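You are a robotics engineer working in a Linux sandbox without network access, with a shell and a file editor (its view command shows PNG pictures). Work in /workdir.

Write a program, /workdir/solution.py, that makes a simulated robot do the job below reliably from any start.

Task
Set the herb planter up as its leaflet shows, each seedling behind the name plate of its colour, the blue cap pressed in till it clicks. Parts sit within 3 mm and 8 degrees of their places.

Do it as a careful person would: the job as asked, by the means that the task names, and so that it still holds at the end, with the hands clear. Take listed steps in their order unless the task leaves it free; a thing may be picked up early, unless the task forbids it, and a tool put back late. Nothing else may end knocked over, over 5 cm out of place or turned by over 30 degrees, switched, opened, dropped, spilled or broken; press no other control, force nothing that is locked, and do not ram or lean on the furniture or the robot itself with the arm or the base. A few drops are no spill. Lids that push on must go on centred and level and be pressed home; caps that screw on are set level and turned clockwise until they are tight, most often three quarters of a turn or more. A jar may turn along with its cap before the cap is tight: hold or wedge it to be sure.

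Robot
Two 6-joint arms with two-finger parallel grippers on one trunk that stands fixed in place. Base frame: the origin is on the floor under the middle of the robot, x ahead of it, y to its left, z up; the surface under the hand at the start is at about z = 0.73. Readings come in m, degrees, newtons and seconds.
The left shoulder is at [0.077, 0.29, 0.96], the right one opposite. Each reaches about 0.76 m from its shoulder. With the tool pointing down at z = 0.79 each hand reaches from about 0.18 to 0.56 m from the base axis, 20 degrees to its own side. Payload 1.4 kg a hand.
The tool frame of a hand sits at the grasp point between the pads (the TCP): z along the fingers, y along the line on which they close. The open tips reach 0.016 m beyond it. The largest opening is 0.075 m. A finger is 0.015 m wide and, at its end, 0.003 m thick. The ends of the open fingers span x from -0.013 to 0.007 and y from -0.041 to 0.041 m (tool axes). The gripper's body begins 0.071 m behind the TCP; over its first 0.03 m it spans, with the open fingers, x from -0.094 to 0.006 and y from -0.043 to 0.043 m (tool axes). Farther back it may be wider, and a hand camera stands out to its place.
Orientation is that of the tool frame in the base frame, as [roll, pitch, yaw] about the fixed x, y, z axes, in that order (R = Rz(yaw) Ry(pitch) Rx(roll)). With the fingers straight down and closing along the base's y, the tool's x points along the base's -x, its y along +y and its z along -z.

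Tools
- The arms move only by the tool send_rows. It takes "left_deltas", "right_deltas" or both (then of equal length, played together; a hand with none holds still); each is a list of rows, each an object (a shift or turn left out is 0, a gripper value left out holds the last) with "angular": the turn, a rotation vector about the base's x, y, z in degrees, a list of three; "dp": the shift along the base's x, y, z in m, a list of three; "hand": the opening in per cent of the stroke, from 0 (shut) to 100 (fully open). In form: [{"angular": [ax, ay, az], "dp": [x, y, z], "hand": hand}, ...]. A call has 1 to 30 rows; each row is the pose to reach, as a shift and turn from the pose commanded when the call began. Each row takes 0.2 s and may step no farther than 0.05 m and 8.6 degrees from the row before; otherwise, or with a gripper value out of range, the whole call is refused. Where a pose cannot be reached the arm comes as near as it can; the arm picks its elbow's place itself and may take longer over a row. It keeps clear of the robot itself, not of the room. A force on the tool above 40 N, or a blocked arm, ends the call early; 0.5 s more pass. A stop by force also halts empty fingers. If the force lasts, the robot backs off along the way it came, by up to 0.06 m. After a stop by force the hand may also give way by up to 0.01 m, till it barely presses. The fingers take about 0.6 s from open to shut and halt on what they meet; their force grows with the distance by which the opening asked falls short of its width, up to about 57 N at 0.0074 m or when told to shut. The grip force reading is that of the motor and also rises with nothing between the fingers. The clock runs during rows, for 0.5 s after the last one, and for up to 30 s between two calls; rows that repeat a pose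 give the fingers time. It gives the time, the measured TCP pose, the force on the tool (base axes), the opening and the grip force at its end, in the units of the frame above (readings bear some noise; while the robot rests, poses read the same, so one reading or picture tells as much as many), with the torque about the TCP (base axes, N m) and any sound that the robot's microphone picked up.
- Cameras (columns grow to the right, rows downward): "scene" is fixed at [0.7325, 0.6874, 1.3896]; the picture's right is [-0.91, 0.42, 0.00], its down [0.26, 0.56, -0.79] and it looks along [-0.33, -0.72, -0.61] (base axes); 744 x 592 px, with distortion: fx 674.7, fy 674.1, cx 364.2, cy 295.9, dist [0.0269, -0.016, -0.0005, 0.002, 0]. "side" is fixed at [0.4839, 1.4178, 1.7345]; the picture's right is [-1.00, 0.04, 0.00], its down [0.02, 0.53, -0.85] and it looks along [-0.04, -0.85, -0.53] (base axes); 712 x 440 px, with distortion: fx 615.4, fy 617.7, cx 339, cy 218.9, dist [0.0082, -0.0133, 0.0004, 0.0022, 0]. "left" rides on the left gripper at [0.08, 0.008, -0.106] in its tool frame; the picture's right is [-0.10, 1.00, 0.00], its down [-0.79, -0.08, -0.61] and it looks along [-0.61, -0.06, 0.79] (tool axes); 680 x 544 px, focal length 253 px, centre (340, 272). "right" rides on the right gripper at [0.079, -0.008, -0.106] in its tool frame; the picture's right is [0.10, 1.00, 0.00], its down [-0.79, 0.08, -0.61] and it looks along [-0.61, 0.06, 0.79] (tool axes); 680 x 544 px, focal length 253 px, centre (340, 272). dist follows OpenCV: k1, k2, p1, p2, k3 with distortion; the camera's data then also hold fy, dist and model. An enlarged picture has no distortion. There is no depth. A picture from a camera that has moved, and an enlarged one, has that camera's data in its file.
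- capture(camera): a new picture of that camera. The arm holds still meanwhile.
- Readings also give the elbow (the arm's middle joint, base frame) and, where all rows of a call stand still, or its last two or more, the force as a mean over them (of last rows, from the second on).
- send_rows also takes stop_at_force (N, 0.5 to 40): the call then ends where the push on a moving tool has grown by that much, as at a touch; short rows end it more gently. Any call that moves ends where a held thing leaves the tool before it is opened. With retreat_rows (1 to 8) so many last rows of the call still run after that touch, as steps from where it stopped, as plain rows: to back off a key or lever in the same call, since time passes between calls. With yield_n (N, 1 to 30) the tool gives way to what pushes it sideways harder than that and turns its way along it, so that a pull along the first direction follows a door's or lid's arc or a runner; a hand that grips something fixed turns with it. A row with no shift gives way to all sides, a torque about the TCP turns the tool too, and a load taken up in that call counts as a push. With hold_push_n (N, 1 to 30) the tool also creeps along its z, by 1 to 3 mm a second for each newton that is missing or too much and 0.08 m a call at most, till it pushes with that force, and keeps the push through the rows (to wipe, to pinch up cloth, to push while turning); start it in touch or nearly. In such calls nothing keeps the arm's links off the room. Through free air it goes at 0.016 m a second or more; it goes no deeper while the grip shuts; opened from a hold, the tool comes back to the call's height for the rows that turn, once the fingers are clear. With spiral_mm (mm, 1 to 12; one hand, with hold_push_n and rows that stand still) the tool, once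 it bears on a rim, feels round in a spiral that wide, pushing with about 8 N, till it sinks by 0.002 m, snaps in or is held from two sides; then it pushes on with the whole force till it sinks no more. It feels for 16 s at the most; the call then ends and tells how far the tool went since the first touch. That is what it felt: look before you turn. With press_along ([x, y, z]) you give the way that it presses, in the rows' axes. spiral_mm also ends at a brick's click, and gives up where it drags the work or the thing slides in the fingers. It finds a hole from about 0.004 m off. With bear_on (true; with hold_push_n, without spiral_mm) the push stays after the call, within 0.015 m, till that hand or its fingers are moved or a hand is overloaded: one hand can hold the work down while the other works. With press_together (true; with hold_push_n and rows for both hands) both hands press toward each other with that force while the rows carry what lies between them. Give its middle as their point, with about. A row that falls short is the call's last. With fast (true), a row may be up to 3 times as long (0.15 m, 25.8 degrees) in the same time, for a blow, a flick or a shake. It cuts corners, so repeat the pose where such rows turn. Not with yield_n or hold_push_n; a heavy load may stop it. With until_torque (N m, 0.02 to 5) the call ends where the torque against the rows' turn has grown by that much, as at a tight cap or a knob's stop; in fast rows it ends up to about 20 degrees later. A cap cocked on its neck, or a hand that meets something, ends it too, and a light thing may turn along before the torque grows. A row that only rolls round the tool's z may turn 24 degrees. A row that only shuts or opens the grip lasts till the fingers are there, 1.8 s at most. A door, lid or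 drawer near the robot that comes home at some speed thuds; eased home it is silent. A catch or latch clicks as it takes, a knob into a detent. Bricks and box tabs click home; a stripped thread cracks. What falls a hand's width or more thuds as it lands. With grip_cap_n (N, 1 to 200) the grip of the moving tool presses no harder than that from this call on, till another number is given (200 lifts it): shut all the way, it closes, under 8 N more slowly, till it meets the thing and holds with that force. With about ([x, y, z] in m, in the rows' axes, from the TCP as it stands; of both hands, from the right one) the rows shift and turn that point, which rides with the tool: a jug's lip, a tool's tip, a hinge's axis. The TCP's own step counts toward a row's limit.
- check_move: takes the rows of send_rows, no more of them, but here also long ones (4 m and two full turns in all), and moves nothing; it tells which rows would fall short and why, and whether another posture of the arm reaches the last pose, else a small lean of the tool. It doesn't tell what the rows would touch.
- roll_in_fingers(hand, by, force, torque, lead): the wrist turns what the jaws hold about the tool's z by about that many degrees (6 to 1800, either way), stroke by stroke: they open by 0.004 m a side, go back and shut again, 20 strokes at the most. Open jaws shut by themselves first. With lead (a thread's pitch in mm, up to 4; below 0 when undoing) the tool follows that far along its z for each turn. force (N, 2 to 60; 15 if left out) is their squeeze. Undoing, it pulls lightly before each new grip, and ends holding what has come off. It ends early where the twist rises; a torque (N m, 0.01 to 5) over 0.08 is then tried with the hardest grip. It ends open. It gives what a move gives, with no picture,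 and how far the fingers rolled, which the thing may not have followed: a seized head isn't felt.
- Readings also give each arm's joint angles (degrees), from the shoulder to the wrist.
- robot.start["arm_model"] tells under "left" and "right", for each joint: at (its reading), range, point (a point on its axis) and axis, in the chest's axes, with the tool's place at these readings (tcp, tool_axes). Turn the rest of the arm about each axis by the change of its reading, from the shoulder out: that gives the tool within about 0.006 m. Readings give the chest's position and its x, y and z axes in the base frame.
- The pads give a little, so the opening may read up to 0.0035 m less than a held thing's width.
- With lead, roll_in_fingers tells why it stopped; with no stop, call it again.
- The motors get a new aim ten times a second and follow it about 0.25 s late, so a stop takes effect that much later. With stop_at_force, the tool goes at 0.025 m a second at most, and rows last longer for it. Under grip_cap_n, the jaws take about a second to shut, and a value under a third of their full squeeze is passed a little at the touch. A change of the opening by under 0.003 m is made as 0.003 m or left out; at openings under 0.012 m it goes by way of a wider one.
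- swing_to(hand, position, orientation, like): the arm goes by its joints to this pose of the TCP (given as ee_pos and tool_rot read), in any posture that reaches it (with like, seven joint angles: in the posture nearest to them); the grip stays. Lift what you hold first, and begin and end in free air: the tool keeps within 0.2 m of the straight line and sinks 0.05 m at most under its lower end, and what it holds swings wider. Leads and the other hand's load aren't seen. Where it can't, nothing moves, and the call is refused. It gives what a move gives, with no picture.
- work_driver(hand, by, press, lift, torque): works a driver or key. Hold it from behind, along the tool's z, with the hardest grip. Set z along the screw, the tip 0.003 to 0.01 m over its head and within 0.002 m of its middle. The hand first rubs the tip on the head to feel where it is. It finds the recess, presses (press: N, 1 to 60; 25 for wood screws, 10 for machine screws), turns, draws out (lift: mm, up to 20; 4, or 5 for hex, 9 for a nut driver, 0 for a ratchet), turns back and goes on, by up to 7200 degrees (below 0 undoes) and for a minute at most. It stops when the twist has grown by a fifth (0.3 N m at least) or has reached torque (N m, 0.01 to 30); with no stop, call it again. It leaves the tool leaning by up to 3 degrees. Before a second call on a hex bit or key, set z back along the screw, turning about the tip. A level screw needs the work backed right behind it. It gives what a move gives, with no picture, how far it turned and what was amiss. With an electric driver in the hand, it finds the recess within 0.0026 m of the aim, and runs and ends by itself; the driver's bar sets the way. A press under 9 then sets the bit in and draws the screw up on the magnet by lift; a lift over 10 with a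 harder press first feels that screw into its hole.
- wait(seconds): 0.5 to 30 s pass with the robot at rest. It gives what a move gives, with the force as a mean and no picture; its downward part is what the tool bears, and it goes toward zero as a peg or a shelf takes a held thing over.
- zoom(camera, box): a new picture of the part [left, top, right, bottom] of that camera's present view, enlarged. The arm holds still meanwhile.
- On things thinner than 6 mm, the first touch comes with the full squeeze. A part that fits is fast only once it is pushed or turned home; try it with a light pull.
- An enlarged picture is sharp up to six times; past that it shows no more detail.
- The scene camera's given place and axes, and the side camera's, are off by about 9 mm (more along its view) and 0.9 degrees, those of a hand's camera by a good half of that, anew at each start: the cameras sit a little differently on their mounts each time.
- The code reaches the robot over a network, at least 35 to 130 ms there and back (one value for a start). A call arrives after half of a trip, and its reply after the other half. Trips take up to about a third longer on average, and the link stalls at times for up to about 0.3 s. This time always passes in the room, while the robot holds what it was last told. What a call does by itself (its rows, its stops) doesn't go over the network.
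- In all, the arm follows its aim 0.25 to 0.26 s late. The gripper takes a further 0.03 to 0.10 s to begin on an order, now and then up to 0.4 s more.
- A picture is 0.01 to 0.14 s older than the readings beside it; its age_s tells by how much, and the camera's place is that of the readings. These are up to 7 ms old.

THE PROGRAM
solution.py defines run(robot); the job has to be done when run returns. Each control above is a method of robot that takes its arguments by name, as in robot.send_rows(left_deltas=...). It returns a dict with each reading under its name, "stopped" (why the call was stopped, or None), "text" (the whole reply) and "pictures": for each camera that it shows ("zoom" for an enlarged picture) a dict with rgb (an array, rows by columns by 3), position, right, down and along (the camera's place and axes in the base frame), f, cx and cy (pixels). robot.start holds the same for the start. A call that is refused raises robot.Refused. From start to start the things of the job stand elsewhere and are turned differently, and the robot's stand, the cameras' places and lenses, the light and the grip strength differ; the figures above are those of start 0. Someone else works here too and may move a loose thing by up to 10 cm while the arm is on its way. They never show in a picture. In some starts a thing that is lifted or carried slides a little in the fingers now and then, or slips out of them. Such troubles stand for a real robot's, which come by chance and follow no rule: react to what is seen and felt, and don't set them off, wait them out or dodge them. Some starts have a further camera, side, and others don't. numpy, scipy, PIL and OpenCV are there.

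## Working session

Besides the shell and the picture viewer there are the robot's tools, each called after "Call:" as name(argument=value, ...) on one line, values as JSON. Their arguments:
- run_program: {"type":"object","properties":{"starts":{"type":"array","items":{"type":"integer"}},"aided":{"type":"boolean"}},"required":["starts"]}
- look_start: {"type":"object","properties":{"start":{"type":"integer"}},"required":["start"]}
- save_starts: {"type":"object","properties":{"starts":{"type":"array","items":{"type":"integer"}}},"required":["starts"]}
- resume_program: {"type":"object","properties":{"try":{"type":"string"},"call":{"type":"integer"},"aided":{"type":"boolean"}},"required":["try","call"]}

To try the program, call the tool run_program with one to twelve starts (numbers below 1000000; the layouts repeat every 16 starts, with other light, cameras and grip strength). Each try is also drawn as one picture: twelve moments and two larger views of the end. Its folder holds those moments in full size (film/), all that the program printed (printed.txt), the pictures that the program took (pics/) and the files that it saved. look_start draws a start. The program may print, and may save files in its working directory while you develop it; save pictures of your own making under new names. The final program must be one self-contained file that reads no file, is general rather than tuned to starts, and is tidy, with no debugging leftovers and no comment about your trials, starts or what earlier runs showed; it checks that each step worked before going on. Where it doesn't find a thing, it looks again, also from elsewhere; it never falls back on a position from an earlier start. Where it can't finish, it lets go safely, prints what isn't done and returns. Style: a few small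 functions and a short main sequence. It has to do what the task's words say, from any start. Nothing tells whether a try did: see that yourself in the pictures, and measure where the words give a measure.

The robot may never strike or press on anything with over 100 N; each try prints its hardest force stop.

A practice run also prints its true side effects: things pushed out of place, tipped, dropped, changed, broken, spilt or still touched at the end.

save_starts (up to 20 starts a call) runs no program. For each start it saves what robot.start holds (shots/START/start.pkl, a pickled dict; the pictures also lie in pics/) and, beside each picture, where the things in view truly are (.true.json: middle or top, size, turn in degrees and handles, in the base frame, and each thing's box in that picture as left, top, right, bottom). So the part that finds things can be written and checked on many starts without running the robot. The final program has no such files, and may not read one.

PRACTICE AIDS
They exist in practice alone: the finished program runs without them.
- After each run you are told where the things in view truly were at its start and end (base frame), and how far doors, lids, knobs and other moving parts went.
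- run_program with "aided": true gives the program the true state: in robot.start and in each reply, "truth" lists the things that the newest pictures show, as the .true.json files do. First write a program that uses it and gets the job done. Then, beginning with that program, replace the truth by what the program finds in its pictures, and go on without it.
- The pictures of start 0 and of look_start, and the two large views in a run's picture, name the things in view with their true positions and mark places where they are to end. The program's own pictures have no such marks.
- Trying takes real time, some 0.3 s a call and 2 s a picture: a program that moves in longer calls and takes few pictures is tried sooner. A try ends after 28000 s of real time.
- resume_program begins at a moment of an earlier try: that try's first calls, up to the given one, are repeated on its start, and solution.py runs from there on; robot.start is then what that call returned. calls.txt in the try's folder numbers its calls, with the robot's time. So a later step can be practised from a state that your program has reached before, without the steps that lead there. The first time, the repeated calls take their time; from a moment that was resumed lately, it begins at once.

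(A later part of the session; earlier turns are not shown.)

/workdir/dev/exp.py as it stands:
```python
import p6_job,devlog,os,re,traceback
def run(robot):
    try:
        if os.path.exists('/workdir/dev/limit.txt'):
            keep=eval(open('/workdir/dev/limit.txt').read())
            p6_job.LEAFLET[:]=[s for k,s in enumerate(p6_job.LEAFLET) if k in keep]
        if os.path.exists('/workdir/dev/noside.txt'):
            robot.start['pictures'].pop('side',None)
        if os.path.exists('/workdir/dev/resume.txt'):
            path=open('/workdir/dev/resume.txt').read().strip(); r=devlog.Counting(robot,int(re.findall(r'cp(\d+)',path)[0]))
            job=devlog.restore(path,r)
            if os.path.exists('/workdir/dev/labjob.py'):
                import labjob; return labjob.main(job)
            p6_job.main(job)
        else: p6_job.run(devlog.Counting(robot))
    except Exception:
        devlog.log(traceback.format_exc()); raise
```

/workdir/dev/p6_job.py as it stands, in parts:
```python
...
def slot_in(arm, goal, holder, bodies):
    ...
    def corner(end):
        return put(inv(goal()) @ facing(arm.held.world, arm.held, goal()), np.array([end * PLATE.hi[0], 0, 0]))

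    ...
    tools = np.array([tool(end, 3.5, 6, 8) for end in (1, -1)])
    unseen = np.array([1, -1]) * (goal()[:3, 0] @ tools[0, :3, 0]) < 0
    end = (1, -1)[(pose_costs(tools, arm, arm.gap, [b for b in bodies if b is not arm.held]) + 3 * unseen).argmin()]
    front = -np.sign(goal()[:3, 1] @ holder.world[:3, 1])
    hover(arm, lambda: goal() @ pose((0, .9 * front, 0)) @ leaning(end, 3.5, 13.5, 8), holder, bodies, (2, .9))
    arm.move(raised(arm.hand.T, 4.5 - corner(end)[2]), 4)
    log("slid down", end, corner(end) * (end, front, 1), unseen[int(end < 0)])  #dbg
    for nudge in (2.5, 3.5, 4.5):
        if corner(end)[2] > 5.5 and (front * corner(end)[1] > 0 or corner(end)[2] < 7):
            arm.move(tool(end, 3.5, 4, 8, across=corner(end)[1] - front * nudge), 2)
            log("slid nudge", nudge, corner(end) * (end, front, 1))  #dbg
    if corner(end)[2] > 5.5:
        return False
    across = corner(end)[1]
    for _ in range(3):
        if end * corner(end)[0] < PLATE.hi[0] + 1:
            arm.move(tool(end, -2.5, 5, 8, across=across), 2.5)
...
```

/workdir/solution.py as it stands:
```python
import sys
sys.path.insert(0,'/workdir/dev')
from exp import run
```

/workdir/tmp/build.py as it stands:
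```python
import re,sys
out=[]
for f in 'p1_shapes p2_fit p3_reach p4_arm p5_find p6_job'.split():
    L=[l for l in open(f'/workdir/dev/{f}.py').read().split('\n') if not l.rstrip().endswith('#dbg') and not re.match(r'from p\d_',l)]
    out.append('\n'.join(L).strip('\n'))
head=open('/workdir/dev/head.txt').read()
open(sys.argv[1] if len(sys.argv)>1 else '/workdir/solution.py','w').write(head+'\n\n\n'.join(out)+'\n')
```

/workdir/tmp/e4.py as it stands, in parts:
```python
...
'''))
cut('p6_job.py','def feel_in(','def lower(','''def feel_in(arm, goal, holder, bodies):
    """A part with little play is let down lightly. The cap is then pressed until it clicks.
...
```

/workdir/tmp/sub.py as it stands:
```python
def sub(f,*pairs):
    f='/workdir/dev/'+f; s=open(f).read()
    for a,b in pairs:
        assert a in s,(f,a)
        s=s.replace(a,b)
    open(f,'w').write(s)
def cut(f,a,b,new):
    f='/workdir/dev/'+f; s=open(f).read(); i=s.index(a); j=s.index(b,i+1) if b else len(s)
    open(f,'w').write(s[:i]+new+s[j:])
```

```bash
cd /workdir/tmp; python3 - <<'E'
from sub import *
sub('p6_job.py',("(front * corner(end)[1] > 0 or corner(end)[2] < 7)","(front * corner(end)[1] > -1 or corner(end)[2] < 7)"))
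E
python3 build.py; cd ..; wc solution.py; awk 'length>120' solution.py | wc -l; grep -nE "log\(|dump\(|checkpoint|open\(|#dbg" solution.py; python3 -m pyflakes solution.py 2>&1 | head; sed -n 1,270p solution.py
```

```text
 1627 11075 81080 solution.py
0
304:            self.pyramid.append(np.array(edge_maps(np.log(self.soft)) + colour_maps(self.rgb / self.white)))
python3.13: No module named pyflakes
"""Sets up the herb planter in the leaflet's order: name plates, lid, cap, dipstick, cups and seedlings.

The parts are found by fitting their shapes to the cameras' pictures. The same fits tell where the hands
truly are, so each part is picked and placed by sight, eased into its seat by touch and looked at again.
Where no single grip serves, a part is put down on the way and taken anew. Before the lid goes on, it is
used to draw nearer any cup or seedling that stands too far for the fingers.
"""
import itertools
from contextlib import contextmanager

import cv2
import numpy as np
from scipy.spatial.transform import Rotation

# ---------------------------------------------------------------- geometry (mm and degrees)

TABLE = 730.0


def pose(p=(0, 0, 0), R=np.eye(3)):
    T = np.eye(4)
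    T[:3, :3], T[:3, 3] = R, p
    return T


def turn(*v):
    """Rotation matrix of a rotation vector."""
    return cv2.Rodrigues(np.radians(np.array(v, float)))[0]


def angles(R):
    """Rotation vector of a rotation matrix."""
    return Rotation.from_matrix(R[:3, :3]).as_rotvec(degrees=True)


def twist(x):
    return pose(x[:3], turn(*x[3:]))


def untwist(T):
    return np.r_[T[:3, 3], angles(T)]


def inv(T):
    return pose(-T[:3, :3].T @ T[:3, 3], T[:3, :3].T)


def put(T, P):
    return P @ T[:3, :3].T + T[:3, 3]


def raised(T, dz):
    return pose((0, 0, dz)) @ T


def norm(v):
    return np.linalg.norm(v, axis=-1)


def grid(*axes):
    return np.array(list(itertools.product(*axes)), float)


def box_dist(P, lo, hi):
    q = np.maximum(np.array(lo, float) - P, P - np.array(hi, float))
    deepest = np.maximum(np.maximum(q[..., 0], q[..., 1]), q[..., 2])
    return norm(np.maximum(q, 0)) + np.minimum(deepest, 0)


def line(a, b, n):
    """n edge samples, each a point and its direction."""
    a, b = np.array(a, float), np.array(b, float)
    return np.hstack([a + (np.arange(n)[:, None] + .5) / n * (b - a), np.tile((b - a) / norm(b - a), (n, 1))])


def ring(r, z, x=0, n=28):
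    a = np.arange(n) * 2 * np.pi / n
    return np.stack([x + r * np.cos(a), r * np.sin(a), z + 0 * a, -np.sin(a), np.cos(a), 0 * a], 1)


def rectangle(x0, x1, y0, y1, z, nx, ny, cut):
    return np.vstack([line((x0 + cut, y, z), (x1 - cut, y, z), nx) for y in (y0, y1)]
                     + [line((x, y0 + cut, z), (x, y1 - cut, z), ny) for x in (x0, x1)])


def box_edges(lo, hi, n):
    return np.vstack([rectangle(lo[0], hi[0], lo[1], hi[1], z, n[0], n[1], .5) for z in (lo[2], hi[2])]
                     + [line((x, y, lo[2]), (x, y, hi[2]), n[2]) for x in (lo[0], hi[0]) for y in (lo[1], hi[1])])


def box_skin(lo, hi, step):
    P = grid(*[np.linspace(a, b, int(np.ceil((b - a) / step)) + 1) for a, b in zip(lo, hi)])
    return P[box_dist(P, lo, hi) > -1e-6]


# ---------------------------------------------------------------- the shapes of the kit
# A shape has bounds (lo, hi), a distance function, the edges seen from an eye and skin points.

CUP_X, CAP_X, STICK_X, SLOT_Y = (-92, -28, 36), 86, 116, -54
FLOOR_Z, SLOT_Z, RIM_Z, LID_Z = 8, 18, 62, (7.8, 16)


class Block:
    def __init__(self, lo, hi, samples=(10, 4, 6)):
        self.lo, self.hi = np.array(lo, float), np.array(hi, float)
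        self.lines, self.skin = box_edges(lo, hi, samples), box_skin(lo, hi, 8)
        self.painted = grid(*[np.linspace(a, b, 7)[1:-1] for a, b in zip(lo[:2], hi[:2])], hi[2:])

    def dist(self, P):
        return box_dist(P, self.lo, self.hi)

    def edges(self, eye):
        return self.lines


class Lid(Block):
    HOLES = [(x, 21) for x in CUP_X] + [(CAP_X, 10.25), (STICK_X, 4.45)]

    def __init__(self):
        super().__init__((-135, -29, LID_Z[0]), (135, 29, LID_Z[1]), (26, 8, 2))
        self.lines = np.vstack([self.lines] + [ring(r, z, x, 24) for x, r in self.HOLES for z in LID_Z])
        top = grid(np.arange(-131, 132, 9), (-25, -13, 0, 13, 25), [LID_Z[1]])
        self.painted = top[self.dist(top - (0, 0, 4)) < -2]

    def dist(self, P):
        holes = [r - np.hypot(P[..., 0] - x, P[..., 1]) for x, r in self.HOLES]
        return np.max([super().dist(P)] + holes, 0)


class Rack(Block):
    def __init__(self):
        super().__init__((-110, -20, 0), (110, 20, 16))
        self.lines = np.vstack([box_edges((-110, -20, 0), (110, 20, 6), (12, 4, 1))]
                               + [box_edges((-110, y, 6), (110, y + 9.2, 16), (12, 2, 2)) for y in (-11.9, 2.7)])
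        self.painted = np.vstack([grid(range(-100, 101, 10), (-y, y), [z]) for y, z in ((7, 16), (16, 6))])

    def dist(self, P):
        folded = np.concatenate([np.abs(P[..., :2]), P[..., 2:]], -1)
        return np.minimum(box_dist(P, (-110, -20, 0), (110, 20, 6)), box_dist(folded, (-110, 2.7, 0), (110, 11.9, 16)))


class Trough:
    """Its origin lies under the middle of the tub; x runs to the right and y to the back."""
    lo, hi = np.array([-140., -66, 0]), np.array([140., 38, RIM_Z])
    sharp = np.vstack([rectangle(-135, 135, -28, 28, FLOOR_Z, 20, 6, 6)]
                      + [rectangle(x - 26.6, x + 26.6, SLOT_Y - 6.8, SLOT_Y + 6.8, FLOOR_Z, 5, 3, .7) for x in CUP_X]
                      + [rectangle(x + s * 22.6, x + s * 26.6, SLOT_Y - 2.6, SLOT_Y + 2.6, SLOT_Z, 1, 4, 0)
                         for x in CUP_X for s in (-1, 1)])
    rounded = [(1.8, rectangle(-133, 133, -26.3, 26.3, RIM_Z - 1.8, 22, 10, 5)),
               (1.6, rectangle(-138.2, 138.2, -64.4, 36.5, FLOOR_Z - 1.6, 20, 12, 3)),
               (2, np.vstack([line((x, y, 12), (x, y, 57), 6) for x in (-132.3, 132.3) for y in (-25.5, 25.5)])),
               (.8, np.vstack([line((x - 21, SLOT_Y + y, SLOT_Z - .8), (x + 21, SLOT_Y + y, SLOT_Z - .8), 6)
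                               for x in CUP_X for y in (-6, -3.4, 3.4, 6)]))]
    painted = np.vstack([grid(range(-120, 121, 20), (-28, -24.5, 24.5, 28), (25, 48)),
                         grid(range(-120, 121, 20), (-38, 0), [FLOOR_Z])])

    def dist(self, P):
        tub = np.maximum(box_dist(P, (-132.8, -25.8, 0), (132.8, 25.8, RIM_Z - 2.3)) - 2,
                         -box_dist(P, (-131.5, -24.8, FLOOR_Z), (131.5, 24.8, 200)))
        Q = P - (0, SLOT_Y, 0)
        Q[..., 0] -= CUP_X[1] + 64 * np.clip(np.round((Q[..., 0] - CUP_X[1]) / 64), -1, 1)
        slots = np.maximum(box_dist(Q, (-26.6, -6.6, 0), (26.6, 6.6, SLOT_Z - .2)),
                           -box_dist(Q, (-22.6, -2.7, FLOOR_Z), (22.6, 2.7, 200)))
        return np.min([tub, slots, box_dist(P, (-138, -64, 2), (138, 36, FLOOR_Z - 2)) - 2], 0)

    def edges(self, eye):
        found = [self.sharp]
        for radius, cores in self.rounded:
            side = np.cross(cores[:, 3:], eye - cores[:, :3])
            side = np.pad(radius * side / norm(side)[:, None], ((0, 0), (0, 3)))
            found += [cores + side, cores - side]
        return np.vstack(found)


class Lathe:
    """A round part, from its profile of (radius, height) and the rings that show as edges."""

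    def __init__(self, profile, rings, bore=None, plant=None, painted_from=0):
        self.profile, self.bore, self.plant = np.array(profile, float), bore, plant
        r, self.top = self.profile[:, 0].max(), profile[-1][1]
        self.lo, self.hi = np.array([-r, -r, 0]), np.array([r, r, plant or self.top])
        self.lines = np.vstack([ring(*c) for c in rings])
        heights = np.linspace(0, self.top, int(self.top / 5) + 2)
        self.skin = np.vstack([ring(self.radius(z), z, n=14)[:, :3] for z in heights]
                              + [ring(r / 2, self.top, n=6)[:, :3]] * (not plant))
        self.painted = self.skin[self.skin[:, 2] >= painted_from]

    def radius(self, z):
        return np.interp(z, self.profile[:, 1], self.profile[:, 0])

    def dist(self, P):
        r, z = np.hypot(P[..., 0], P[..., 1]), P[..., 2]
        d = np.maximum(r - self.radius(z), np.maximum(-z, z - self.top))
        if self.bore:
            d = np.maximum(d, np.minimum(self.bore - r, z - 3))
        if self.plant:
            d = np.minimum(d, np.maximum(r - 13, np.maximum(self.top - z, z - self.plant)))
        return d

    def edges(self, eye):
        found, bearing = [self.lines], np.arctan2(eye[1], eye[0])
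        for (r0, z0), (r1, z1) in zip(self.profile, self.profile[1:]):
            if z1 - z0 > 3:
                half = np.arccos(np.clip((r0 + (r1 - r0) / (z1 - z0) * (eye[2] - z0)) / max(norm(eye[:2]), 1), -1, 1))
                found += [line((r0 * np.cos(a), r0 * np.sin(a), z0), (r1 * np.cos(a), r1 * np.sin(a), z1),
                               int((z1 - z0) / 2.5) + 2) for a in (bearing - half, bearing + half)]
        return np.vstack(found)


# A finger's sections: where along the tool, how far back it reaches and how thick it is.
FINGER = [(15.5, -4, 3), (8, -11, 3.7), (0, -19, 5.1), (-10, -30, 6.9), (-20, -41, 10), (-32, -54, 15), (-45, -67, 21),
          (-57, -80, 25)]


class Hand:
    """Fingers, gripper body and wrist in the tool frame, at a given opening."""
    lo, hi = np.array([-100., -65, -190]), np.array([10., 65, 16])

    bulk = np.vstack([grid(np.linspace(-94, 7, 9), np.linspace(-45, 45, 8), [-68]),
                      *[rectangle(-94, 7, -45, 45, z, 16, 14, 0)[:, :3] for z in (-68, -84, -100)],
                      line((7, 0, -115), (70, 0, -115), 10)[:, :3],
                      put(pose((87, 0, -116), turn(0, -37.6, 0)), box_skin((-12, -20, -12), (12, 20, 12), 7)),
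                      *[ring(36, z, -44, 10)[:, :3] for z in (-125, -160, -200)]])

    def __init__(self, gap):
        self.half = gap / 2
        self.fingers = np.array([(x, s * (self.half + y), z) for s in (-1, 1) for z, back, thick in FINGER
                                 for x in np.linspace(back, 7, 3 + int(-back / 18)) for y in (0, thick)])
        self.skin = np.vstack([self.fingers, self.bulk])

    def dist(self, P):
        x, y, z = P[..., 0], np.abs(P[..., 1]) - self.half, P[..., 2]
        finger = np.max([x - 6.5, np.interp(z, (-65, -45, -20, 0, 13), (-94, -46.4, -28.8, -15.9, -4.2)) - x,
                         -y, y - np.interp(z, (-55, -14, 13), (24.8, 7.6, 2.7)), z - 13.1, -75 - z], 0)
        wrist = np.maximum(np.hypot(x + 44, P[..., 1]) - 31, np.abs(z + 140) - 50)
        return np.min([finger, wrist, box_dist(P, (-94, -46, -100), (7, 46, -61))], 0)

    def edges(self, eye):
        found = []
        for s in (-1, 1):
            outer = [(6.5, s * (self.half + t), z) for t, z in ((0, 13.1), (2.7, 13.1), (7.55, -14), (21, -46))]
            inner = [(x, s * self.half, z) for x, z in ((6.5, 13.1), (-4.2, 13.1), (-15.9, 0), (-28.8, -20))]
            found += [line(a, b, int(norm(np.subtract(a, b)) / 2.2) + 1)
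                      for path in (outer, inner) for a, b in zip(path, path[1:])]
        return np.vstack(found)


TROUGH, LID, RACK = Trough(), Lid(), Rack()
PLATE = Block((-22, -2, 0), (22, 2, 36), (10, 4, 8))
STAND = Block((-20, -20, 0), (20, 20, 28), (6, 6, 5))
CUP = Lathe([(16.2, 0), (19, 20), (19.3, 36.3), (25.5, 36.31), (25.5, 44)],
            [(16.2, 0), (25.5, 36.3), (25.5, 44), (18.9, 44)], bore=17.5)
POT = Lathe([(13, 0), (16.25, 39), (16.25, 54)], [(13, 0), (14.9, 54)], plant=85)
CAP = Lathe([(9.3, 0), (9.9, 1.5), (9.9, 8), (13.4, 8.01), (13.4, 18.8), (12.3, 20)],
            [(9.3, 0), (13.4, 8), (13.4, 18.8), (12.3, 20)])
STICK = Lathe([(4, 0), (4, 53.8), (8, 53.81), (8, 66.5), (6.5, 68)], [(8, 53.8), (8, 66.5), (6.5, 68)],
              painted_from=54)


# ---------------------------------------------------------------- fitting shapes to pictures


class Body:
    """A thing, hand or camera: a pose on the table or on a parent body, and how far a fit may shift it."""

    def __init__(self, T, shape=None, parent=None, slack=0, name="", colour=None):
        self.T, self.shape, self.parent, self.name, self.colour = T, shape, parent, name, colour
        self.slack = np.zeros(6) + slack

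    def chain(self):
```

```bash
cd /workdir; sed -n 270,740p solution.py
```

```text
    def chain(self):
        return [self] + (self.parent.chain() if self.parent else [])

    @property
    def world(self):
        return self.parent.world @ self.T if self.parent else self.T

    @property
    def held(self):
        return any(isinstance(b.shape, Hand) for b in self.chain())

    def attach(self, parent):
        self.T, self.parent = inv(parent.world) @ self.world if parent else self.world, parent


class View:
    """A picture without distortion, the camera that took it, and the bodies that may hide things in it."""

    def __init__(self, picture, camera=None, hiders=(), white=None):
        self.rgb, self.f = picture["rgb"], picture["f"]
        self.centre = np.array([picture["cx"], picture["cy"]]) - .5
        if "dist" in picture:
            K = np.array([[self.f, 0, self.centre[0]], [0, self.f, self.centre[1]], [0, 0, 1]])
            lens = K.copy()
            lens[1, 1] = picture["fy"]
            self.rgb = cv2.undistort(self.rgb, lens, np.array(picture["dist"]), None, K)
        self.size = np.array(self.rgb.shape[1::-1])
        self.soft = cv2.GaussianBlur(self.rgb.astype(np.float32), (0, 0), .8) + 25
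        self.camera, self.hiders = camera or Body(camera_pose(picture)), list(hiders)
        self.white, self.pyramid = table_colour(self.rgb) if white is None else white, []

    def maps(self, level):
        """Evidence for edges in eight directions and for each colour, halved in size `level` times."""
        if not self.pyramid:
            self.pyramid.append(np.array(edge_maps(np.log(self.soft)) + colour_maps(self.rgb / self.white)))
        while len(self.pyramid) <= level:
            self.pyramid.append(np.array([cv2.pyrDown(m) for m in self.pyramid[-1]]))
        self.pyramid[level][:, [0, -1]] = self.pyramid[level][:, :, [0, -1]] = 0
        return self.pyramid[level]

    def evidence(self, Q, kinds, level):
        """What the maps of these kinds hold where the camera sees the points Q."""
        maps, uv = self.maps(level), self.pixels(Q)
        u, v = np.moveaxis(np.clip(uv / 2 ** level + .5, 0, np.array(maps.shape[:0:-1]) - 1).astype(int), -1, 0)
        return np.minimum(maps[kinds, v, u] * np.where(kinds < 8, 1.4 ** level, 1), 1)

    def pixels(self, Q):
        return Q[..., :2] / np.maximum(Q[..., 2:], 1) * self.f + self.centre

    def project(self, P):
        return self.pixels(put(inv(self.camera.world), P))

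    def inside(self, uv, border=4):
        return (uv > border).all(-1) & (uv < self.size - 1 - border).all(-1)


HUES = {"purple": (268, 30, .17), "green": (135, 40, .15), "yellow": (50, 10, .33), "blue": (218, 16, .22),
        "red": (357, 16, .28), "wood": (31, 10, .2), "cream": (50, 30, .035)}
COLOURS = [*HUES, "black"]


def table_colour(rgb):
    pixels = rgb[::4, ::4].reshape(-1, 3)
    return np.median(pixels[pixels.min(1) >= np.percentile(pixels.min(1), 85)], 0).astype(np.float32)


def colour_maps(balanced):
    hue, sat, value = cv2.split(cv2.cvtColor(cv2.GaussianBlur(balanced, (0, 0), .8), cv2.COLOR_RGB2HSV))
    maps = [np.clip(3 - 2.5 * np.abs((hue - h + 180) % 360 - 180) / width, 0, 1) * np.clip(2.5 * sat / s - 2, 0, 1)
            for h, width, s in HUES.values()]
    maps[-1] *= np.clip((.24 - sat) * 15, 0, 1)
    return maps + [np.clip((.46 - value) * 8, 0, 1) * np.clip((.42 - sat) * 8, 0, 1)]


def edge_maps(log):
    gx, gy = cv2.Sobel(log, -1, 1, 0) / 8, cv2.Sobel(log, -1, 0, 1) / 8
    xx, xy, yy = (cv2.GaussianBlur(cv2.transform(m, np.ones((1, 3))), (0, 0), .7) for m in (gx * gx, gx * gy, gy * gy))
    strength, direction = np.sqrt(xx + yy), np.arctan2(2 * xy, xx - yy)
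    strongest = cv2.dilate(strength, np.ones((5, 5))) + 1e-6
    crest = np.clip((strength - .008) * 40, 0, 1) * np.clip(3 * strength / strongest - 1.5, 0, 1)
    return [crest * np.clip(2.2 * np.cos(direction - k * np.pi / 4) - 1, 0, 1) for k in range(8)]


def camera_pose(picture):
    axes = np.array([picture["right"], picture["down"], picture["along"]]).T
    return pose(1000 * np.array(picture["position"]), Rotation.from_matrix(axes).as_matrix())


def hidden(P, eye, shape, margin):
    """Which points the shape hides from the eye, all in the shape's frame."""
    length = norm(eye - P)
    ray = (eye - P) / length[:, None] + 1e-9
    cuts = np.stack([(shape.lo - 2 - P) / ray, (shape.hi + 2 - P) / ray])
    t, end = np.maximum(cuts.min(0).max(1), 1.), np.minimum(cuts.max(0).min(1), length - 5)
    result, live = np.zeros(len(P), bool), np.flatnonzero(t < end)
    while len(live):
        steps = t[live, None] + np.arange(12) * 1.3
        d = shape.dist(P[live, None] + steps[..., None] * ray[live, None])
        result[live] = ((d < np.minimum(margin, .4 * steps - 1.5).clip(-.25)) & (steps < end[live, None])).any(1)
        t[live] = steps[:, -1] + np.maximum(1.3, .7 * d[:, -1])
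        live = live[~result[live] & (t[live] < end[live])]
    return result


def in_sight(view, body, P, others):
    """Which of the body's points show in the view; without others, just which of them face the camera."""
    eye, W = view.camera.world[:3, 3], put(body.world, P)
    if others is None:
        return ~hidden(P, put(inv(body.world), eye), body.shape, -.25)
    seen = view.inside(view.project(W)) & (put(inv(view.camera.world), W)[:, 2] > 20)
    for other in [body] + [b for b in [*view.hiders, *others] if b is not body]:
        back = inv(other.world)
        if seen.any():
            seen[seen] = ~hidden(put(back, W[seen]), put(back, eye), other.shape, -.25 if other is body else 1.2)
    return seen


def edge_samples(view, body):
    """The body's edge points in the camera frame, their pixels and the edges' normals in the picture."""
    T = inv(view.camera.world) @ body.world
    E = body.shape.edges(inv(T)[:3, 3])
    Q = put(T, E[:, :3])
    uv = view.pixels(Q)
    along = view.pixels(Q + E[:, 3:] @ T[:3, :3].T) - uv
    return E[:, :3], Q, uv, along[:, ::-1] * (1, -1) / (norm(along)[:, None] + 1e-9)


def find_edges(view, uv, normal, reach):
    """The offset of the likeliest edge along each normal, and how clear it is."""
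    s = np.arange(-reach - 1, reach + 1.01, .5)
    profile = 0
    for k in (-2.4, -1.2, 0, 1.2, 2.4):
        at = (uv[:, None] + s[:, None] * normal[:, None] + k * normal[:, None, ::-1] * (1, -1)).astype(np.float32)
        profile += cv2.remap(view.soft, at[..., 0], at[..., 1], cv2.INTER_CUBIC, borderMode=cv2.BORDER_REPLICATE)
    g, s = norm((profile[:, 2:] - profile[:, :-2]) / profile.mean(1, keepdims=True)), s[2:-2]
    a, b, c = g[:, :-2], g[:, 1:-1], g[:, 2:]
    merit = ((b >= a) & (b > c)) * np.sqrt(np.minimum(b, .25)) * np.exp(-(s / reach) ** 2)
    best = np.arange(len(uv)), merit.argmax(1)
    a, b, c = a[best], b[best], c[best]
    offset = s[best[1]] + .25 * np.clip((a - c) / np.minimum(a - 2 * b + c, -1e-9), -1, 1)
    return offset, np.clip((b - .015) / .05, 0, 1) * (merit[best] > 0)


def pixel_slopes(view, body, Q, normal, free):
    """How each edge sample moves along its normal as the free bodies shift and turn."""
    pull = view.f / Q[:, 2:] * np.c_[normal, -(normal * Q[:, :2]).sum(1) / Q[:, 2]]
    J = np.zeros((len(Q), len(free), 6))
    for k, b in enumerate(free):
        sign = (b in body.chain()) - (b in view.camera.chain())
        if sign:
            T = inv(b.world) @ view.camera.world
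            local = pull @ T[:3, :3].T
            J[:, k] = sign * np.c_[local, np.radians(np.cross(put(T, Q), local))]
    return J.reshape(len(Q), -1)


@contextmanager
def keeping(pairs, *kept):
    """Of the bodies that these (view, body) pairs hang on, all but the kept ones go back to where they were."""
    poses = {b: b.T for view, body in pairs for b in view.camera.chain() + body.chain() if b not in kept}
    yield
    for b, T in poses.items():
        b.T = T


def fit(pairs, others=(), reaches=(8, 5, 3, 2, 2), kept=None, anchors=None):
    """Shift every body that has slack until the edges of the (view, body) pairs lie on those of the pictures.

    If some are named as kept, the rest go back to where they were. Slack counts from a body's anchor, if it has one.
    """
    free = list({id(b): b for v, body in pairs for b in v.camera.chain() + body.chain() if b.slack.any()}.values())
    origin, seen = [(anchors or {}).get(b, b.T) for b in free], {}
    stiffness = np.maximum(np.ravel([b.slack for b in free]), 1e-4) ** -2.
    for round_, reach in enumerate(reaches):
        rows = {}
        for k, (view, body) in enumerate(pairs):
            P, Q, uv, normal = edge_samples(view, body)
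            if round_ in (0, len(reaches) - 2):
                seen[k] = in_sight(view, body, P, others)
            if seen[k].any():
                Q, uv, normal = Q[seen[k]], uv[seen[k]], normal[seen[k]]
                rows[k] = (pixel_slopes(view, body, Q, normal, free), *find_edges(view, uv, normal, reach))
        if not rows or not free:
            break
        J, offset, clear = (np.concatenate(column) for column in zip(*rows.values()))
        x, dx = np.ravel([untwist(inv(T) @ b.T) for T, b in zip(origin, free)]), np.zeros(J.shape[1])
        for sharpness in (2, 2.4, 2.8, 3.2, 3.6):
            w = clear / (1 + ((offset - J @ dx) * sharpness / reach) ** 2) ** 2 / max(1, reach / 3) ** 2
            dx = np.linalg.solve(J.T @ (J * w[:, None]) + np.diag(stiffness), J.T @ (w * offset) - stiffness * x)
        for b, step in zip(free, dx.reshape(-1, 6)):
            b.T = b.T @ twist(step)
    for b, T in zip(free, origin):
        b.T = b.T if kept is None or b in kept else T


def hits(view, body, others, shift=None):
    """How clearly the picture has an edge at each edge sample that shows; with a shift, at those that it would move."""
    P, Q, uv, normal = edge_samples(view, body)
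    seen = in_sight(view, body, P, others)
    if shift is not None:
        seen &= np.abs(((view.project(put(body.world, P) + shift) - uv) * normal).sum(1)) > 4
    if not seen.any():
        return []
    near = np.clip(.45 * view.f / Q[seen, 2], 1.2, 2.6)
    offset, clear = find_edges(view, uv[seen], normal[seen], 2 + int(near.mean() > 1.6))
    return list((np.abs(offset) < near) * clear)


def agreement(views, body, others):
    """How well the body's edges lie on those of the pictures: about 1 if it is there, under 0.4 if not, NaN unseen."""
    found = [hit for view in views for hit in hits(view, body, others)]
    return sum(found) / (len(found) + 2) / (.6 if body.shape is TROUGH else .9) if len(found) > 7 else np.nan


def certainty(views, body, others):
    """How surely the thing is there, going by its edges and its colour in the two views that show it best."""
    scores = []
    for view in views:
        P = body.shape.painted[in_sight(view, body, body.shape.painted, others)]
        if len(P) > max(3, len(body.shape.painted) / 12):
            paint = view.evidence(put(inv(view.camera.world) @ body.world, P), 8 + COLOURS.index(body.colour), 0)
            scores.append(agreement([view], body, others) * min(1, .25 + 1.3 * paint.mean() ** .5))
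    scores = sorted(score for score in scores if score >= 0)
    return np.mean(scores[-2:]) - .1 * (len(scores) < min(2, len(views))) if scores else np.nan


def marks(view, body, others, most):
    """Points of the body that show, in the camera frame, with the kind of evidence that each should meet."""
    P, Q, _, normal = edge_samples(view, body)
    kinds = np.round(np.arctan2(normal[:, 1], normal[:, 0]) * 8 / np.pi).astype(int) % 8
    found = [(Q, kinds, in_sight(view, body, P, others))]
    if body.colour:
        P = body.shape.painted
        found.append((put(inv(view.camera.world) @ body.world, P), np.full(len(P), 8 + COLOURS.index(body.colour)),
                      in_sight(view, body, P, others)))
    picks = [np.flatnonzero(seen) for _, _, seen in found]
    picks = [k[np.linspace(0, len(k) - 1, min(len(k), n)).astype(int)] for k, n in zip(picks, (most, most // 2))]
    return (np.concatenate([column[i][k] for column, k in zip(found, picks)]) for i in (0, 1))


def twists(X):
    T = np.tile(np.eye(4), (len(X), 1, 1))
    T[:, :3, :3], T[:, :3, 3] = Rotation.from_rotvec(X[:, 3:], degrees=True).as_matrix(), X[:, :3]
    return T


def shifted(view, mover, Q, changes):
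    """The camera-frame points Q after each of these changes to the mover."""
    A = inv(view.camera.world) @ mover.world
    T = (A @ (np.linalg.inv(changes) if mover in view.camera.chain() else changes) @ inv(A)).astype(np.float32)
    return Q.astype(np.float32) @ T[:, :3, :3].transpose(0, 2, 1) + T[:, None, :3, 3]


def search(pairs, mover, others=()):
    """Shift one body, well beyond its slack, to where the pairs agree best with their pictures, coarse to fine."""
    found = [(view, *marks(view, body, others, 400 // len(pairs) + 20)) for view, body in pairs]
    found = [entry for entry in found if len(entry[1])]
    if not found:
        return
    probes = twists(np.vstack([np.zeros(6), np.diag(mover.slack) / 10]))
    moves = np.hstack([view.pixels(shifted(view, mover, Q, probes)).reshape(7, -1) for view, Q, _ in found])
    metric = 100 * (moves[1:] - moves[0]) @ (moves[1:] - moves[0]).T / moves.shape[1]
    top = int(np.clip(np.log2(np.sqrt(np.trace(metric))) - .5, 1, 4))
    random = np.random.default_rng(0)
    X = random.normal(size=(2000, 6)) * random.uniform(.3, 1.8, (2000, 1)) * (mover.slack > 0)
    for level in [*np.repeat(range(top, 0, -1), 2), 0, 0]:
        changes = twists(X * mover.slack)
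        score = np.hstack([view.evidence(shifted(view, mover, Q, changes), kinds, level) for view, Q, kinds in found])
        X = X[np.argsort(.002 * (X ** 2).sum(1) - score.mean(1))[:30]]
        steps = random.multivariate_normal(np.zeros(6), np.linalg.inv(metric * 3 / 4 ** level + 2 * np.eye(6)), 600)
        X = np.vstack([X, np.tile(X, (20, 1)) + steps * (mover.slack > 0)])
    mover.T = mover.T @ twist(X[0] * mover.slack)


def best_of(tries):
    return max(tries, key=lambda entry: entry[0])[1]


def showing(views, body, others, count=3):
    """The body's mean agreement in the views that show it best; 0 where none shows it."""
    scores = sorted(score for score in (agreement([view], body, others) for view in views) if score >= 0)
    return np.mean(scores[-count:] or 0)


def refind(views, body, mover, slack, others):
    """Search for a better pose of the body by shifting the mover, and keep it if it is clearly better."""
    pairs, kept, tries = [(view, body) for view in views], mover.slack, []
    for wide in (False, True):
        mover.slack = slack if wide else kept
        if wide:
            search(pairs, mover, others)
        fit(pairs, others, (4, 3, 2), [mover])
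        tries.append((np.nan_to_num(agreement(views, body, others)) - .08 * wide, mover.T))
    mover.T, mover.slack = best_of(tries), kept


def realign(views, mover, step, counts, others):
    """A fit may settle on the wrong one of two parallel edges, so try it from so many steps either way too."""
    pairs, tries = [(view, b) for view in views for b in others if mover in b.chain()], []
    for count in (0, *counts):
        with keeping(pairs):
            mover.T = start = mover.T @ pose(count * step @ mover.world[:3, :3])
            fit(pairs, others, (3, 2))
            found = [hit for view, b in pairs for hit in hits(view, b, others, step)]
            tries.append((sum(found) / (len(found) + 10) - .05 * bool(count), start))
    mover.T = best_of(tries)


# ---------------------------------------------------------------- what an arm can reach
# A stance is the bearing, radius and height of the wrist about the shoulder, and the hand's pitch,
# sideways tilt and roll. Paths that are straight in these terms go round the trunk.

UPPER_ARM, FOREARM, WRIST_LINK, WRIST_TO_TCP = 264, 252.3, 73.7, np.array([44, 0, 166.7])


def stance_of(T, shoulder):
    x, z = T[..., :3, 0], T[..., :3, 2]
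    wrist = T[..., :3, 3] - T[..., :3, :3] @ WRIST_TO_TCP - shoulder
    bearing = np.arctan2(wrist[..., 1], wrist[..., 0])
    c, s = np.cos(bearing), np.sin(bearing)
    pitch = np.arctan2(z[..., 0] * c + z[..., 1] * s, z[..., 2]) % (2 * np.pi)
    unrolled = np.stack([np.cos(pitch) * c, np.cos(pitch) * s, -np.sin(pitch)], -1)
    roll = np.arctan2((np.cross(unrolled, x) * z).sum(-1), (unrolled * x).sum(-1))
    tilt = np.arcsin(np.clip(z[..., 0] * s - z[..., 1] * c, -1, 1))
    return np.stack([np.degrees(bearing), norm(wrist[..., :2]), wrist[..., 2], *np.degrees([pitch, tilt, roll])], -1)


def poses_of(stances, shoulder):
    bearing, radius, height = np.radians(stances[:, 0]), stances[:, 1], stances[:, 2]
    T = np.tile(np.eye(4), (len(stances), 1, 1))
    R = Rotation.from_euler("z", bearing[:, None]) * Rotation.from_euler("YXZ", stances[:, 3:], degrees=True)
    T[:, :3, :3] = R.as_matrix()
    T[:, :3, 3] = shoulder + R.apply(WRIST_TO_TCP) + np.c_[radius * np.cos(bearing), radius * np.sin(bearing), height]
    return T


def leeway(stances):
    """How many mm the arm could still stretch in these stances, and how many degrees its joints have left."""
    _, radius, height, pitch, tilt, roll = np.moveaxis(stances, -1, 0)
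    out, up = radius - 20 - WRIST_LINK * np.sin(np.radians(pitch)), height - WRIST_LINK * np.cos(np.radians(pitch))
    span = np.hypot(out, up)
    bend = np.arccos(np.clip((span ** 2 - UPPER_ARM ** 2 - FOREARM ** 2) / (2 * UPPER_ARM * FOREARM), -1, 1))
    lift = np.arctan2(out, up) - np.arctan2(FOREARM * np.sin(bend), UPPER_ARM + FOREARM * np.cos(bend))
    wrist = pitch - np.degrees(lift + bend) - 13.8
    return UPPER_ARM + FOREARM - span, np.min([88 - abs(wrist), 70 - abs(tilt), 118 - abs(roll), (radius - 185) / 3], 0)


def within_reach(stances, stretch):
    """The stances, drawn in as far as is needed to leave the arm so much stretch."""
    for _ in range(4):
        stances = stances - np.outer(np.clip(stretch - leeway(stances)[0], 0, None), (0, 1, 0, 0, 0, 0))
    return stances


def puts(poses, P):
    return P @ poses[:, :3, :3].transpose(0, 2, 1) + poses[:, None, :3, 3]


def clearances(P, bodies, most=25):
    """How near each cloud of points comes to the table and to each body: an array of clouds by obstacles."""
    found, flat = [P[..., 2].min(1) - TABLE], P.reshape(-1, 3)
    for body in bodies:
        corners = put(body.world, grid(*zip(body.shape.lo, body.shape.hi)))
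        near = np.flatnonzero(flat[:, 2] < corners[:, 2].max() + most)
        near = near[(np.abs(flat[near] - corners.mean(0)) < np.ptp(corners, axis=0) / 2 + most).all(1)]
        d = np.full(len(flat), float(most))
        d[near] = body.shape.dist(put(inv(body.world), flat[near]))
        found.append(d.reshape(P.shape[:2]).min(1))
    return np.array(found).T


def shortfall(value, least, ample):
    """A cost that is nothing from an ample value on and rules out a value under the least."""
    return np.where(value < least, 1000, 3 * np.clip((ample - value) / (ample - least), 0, 1) ** 2)


def pose_costs(poses, arm, opening, bodies):
    """How awkward it is to come down to each of these tool poses with the fingers open."""
    stances = stance_of(poses, arm.shoulder)
    stretch, joints = np.minimum(leeway(stances), leeway(stances + (0, -2, 50, 0, 0, 0)))
    stretch = np.minimum(stretch, np.maximum(stretch - arm.lack, -6))
    cost = 5 * shortfall(stretch, -6, 10) + shortfall(stretch, -6, 35) + shortfall(joints, 4, 16)
    cost += stances[:, 4:] ** 2 @ (3e-4, 4e-5)
    for T in arm.shunned:
        cost += 8 * np.exp(-norm(poses[:, :3, 3] - T[:3, 3]) ** 2 / 900 - ((poses - T)[:, :3, :3] ** 2).sum((1, 2)) * 2)
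    hand, fine = Hand(opening), cost < 1000
    for points, least, tight, ample in ((hand.bulk, 2, 12, 20), (hand.fingers, .5, 1, 7)):
        if fine.any():
            room = clearances(np.hstack([puts(raised(poses[fine], dz), points) for dz in (0, 18)]), bodies)
            cost[fine] += shortfall(room, least, ample).sum(1) + 4 * shortfall(room[:, 1:], least, tight).sum(1)
            fine = cost < 1000
    return cost


# ---------------------------------------------------------------- choosing grips


class Grip:
    """A way to hold a part: tool poses in the part's frame that its symmetry makes equal.

    The fingers reach so deep past the point (x, 0), and their tips come down to the height `low`.
    """

    def __init__(self, x, low, spins, lean, depth, width, cost=0):
        T = pose(R=turn(0, 180 - lean, 0)) @ pose((.32 * depth - 2.5, 0, depth - 15.5))
        T = raised(T, low - put(T, Hand(0).fingers)[:, 2].min())
        self.poses = np.array([pose((x, 0, 0), turn(0, 0, spin)) @ T for spin in spins])
        self.depth, self.width, self.opening, self.cost = depth, width, min(75, width + 24), cost + (lean / 35) ** 2


def round_grips(width, *kinds, step=12):
    return [Grip(0, low, range(0, 360, step), lean, depth, width, cost)
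            for low, depth, cost, leans in kinds for lean in leans]


LEANS, STEEP = (-36, -24, -12, 0, 10, 18, 25, 31, 36, 41, 46, 51), (54, 57, 60, 62, 64)
GRIPS = {
    PLATE: [Grip(0, 18, [spin], lean, 10, 4) for spin in (0, 180) for lean in LEANS],
    LID: [Grip(x, 6, [spin], lean, 7, 58, ((x - 7) / 70) ** 2)
          for x in (-100, -60, -25, 7, 40, 70, 105) for spin in (0, 180) for lean in LEANS]
    + [Grip(x, 6, [spin], lean, 7, 22, 1 + (x / 55) ** 2)
       for x in (-124, -60, 4) for spin in (90, 270) for lean in LEANS],
    CUP: round_grips(51.4, (32, 9, 0, LEANS), (38, 6, 5, LEANS), (32, 9, 0, STEEP), (35, 6, 2, STEEP),
                     (37, 2, 20, (65, 67))),
    POT: round_grips(32, (37, 9, 0, LEANS), (43, 7, 4, LEANS), (37, 9, 0, STEEP), (41, 6, 2, STEEP)),
    CAP: round_grips(27, (10, 6, 0, LEANS + (-18, -6)), (11, 5, 2, STEEP), step=6),
    STICK: round_grips(16, (57, 7, 0, LEANS), (57, 5, 2, STEEP)),
}
DROP = {CUP: 7, POT: 7}  # these are let go so far above their seats, as the fingers reach below their rims


def grip_costs(part, T, arms, bodies, final=False):
    """For each arm and grip, the cost of holding the part at the pose T, and the best of the equal tool poses."""
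    T = raised(T, DROP.get(part.shape, 0) * final)
    bodies = [b for b in bodies if b is not part] + [Body(T, part.shape)]
    costs = [[pose_costs(T @ grip.poses, arm, grip.width + 12 if final else grip.opening, bodies) + grip.cost / 2
              for grip in GRIPS[part.shape]] for arm in arms]
    return [np.array([[best(cost) for cost in row] for row in costs]) for best in (np.min, np.argmin)]


def distance(P, arms):
    """How far the points are from the nearer arm."""
    return np.min([norm(P[..., :2] - arm.shoulder[:2]) for arm in arms], 0)


def next_move(part, goal, rests, arms, bodies, onward=0):
    """The first of the fewest and easiest moves that bring the part to its goal, by way of rests if need be.

    For each arm and grip, `onward` may give the cost of going on from the goal.
    Returns the arm, the grip, the tool pose in the part's frame, where the part goes and the tool pose there; or None.
    """
    stops = [goal, part.world]
    tables = [grip_costs(part, T, arms, bodies, T is goal) for T in stops]
    tables[0][0] += onward
    if (tables[0][0] + tables[1][0]).min() > 9:
        stops += rests
        tables += [grip_costs(part, T, arms, bodies) for T in rests]
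    costs = np.array([table[0] for table in tables])
    hops = (costs[:, None] + costs).min((2, 3)) + 5 + 1000 * np.eye(len(stops))
    to_go = np.r_[0, np.full(len(stops) - 1, 1000.)]
    for _ in range(3):
        to_go = np.minimum(to_go, (hops + to_go).min(1))
    stop = (hops[1] + to_go).argmin()
    if hops[1, stop] + to_go[stop] < 1000:
        arm, k = np.unravel_index((costs[1] + costs[stop]).argmin(), costs.shape[1:])
        grip = GRIPS[part.shape][k]
        return arms[arm], grip, grip.poses[tables[1][1][arm, k]], stops[stop], grip.poses[tables[stop][1][arm, k]]


# ---------------------------------------------------------------- moving and looking with an arm
```

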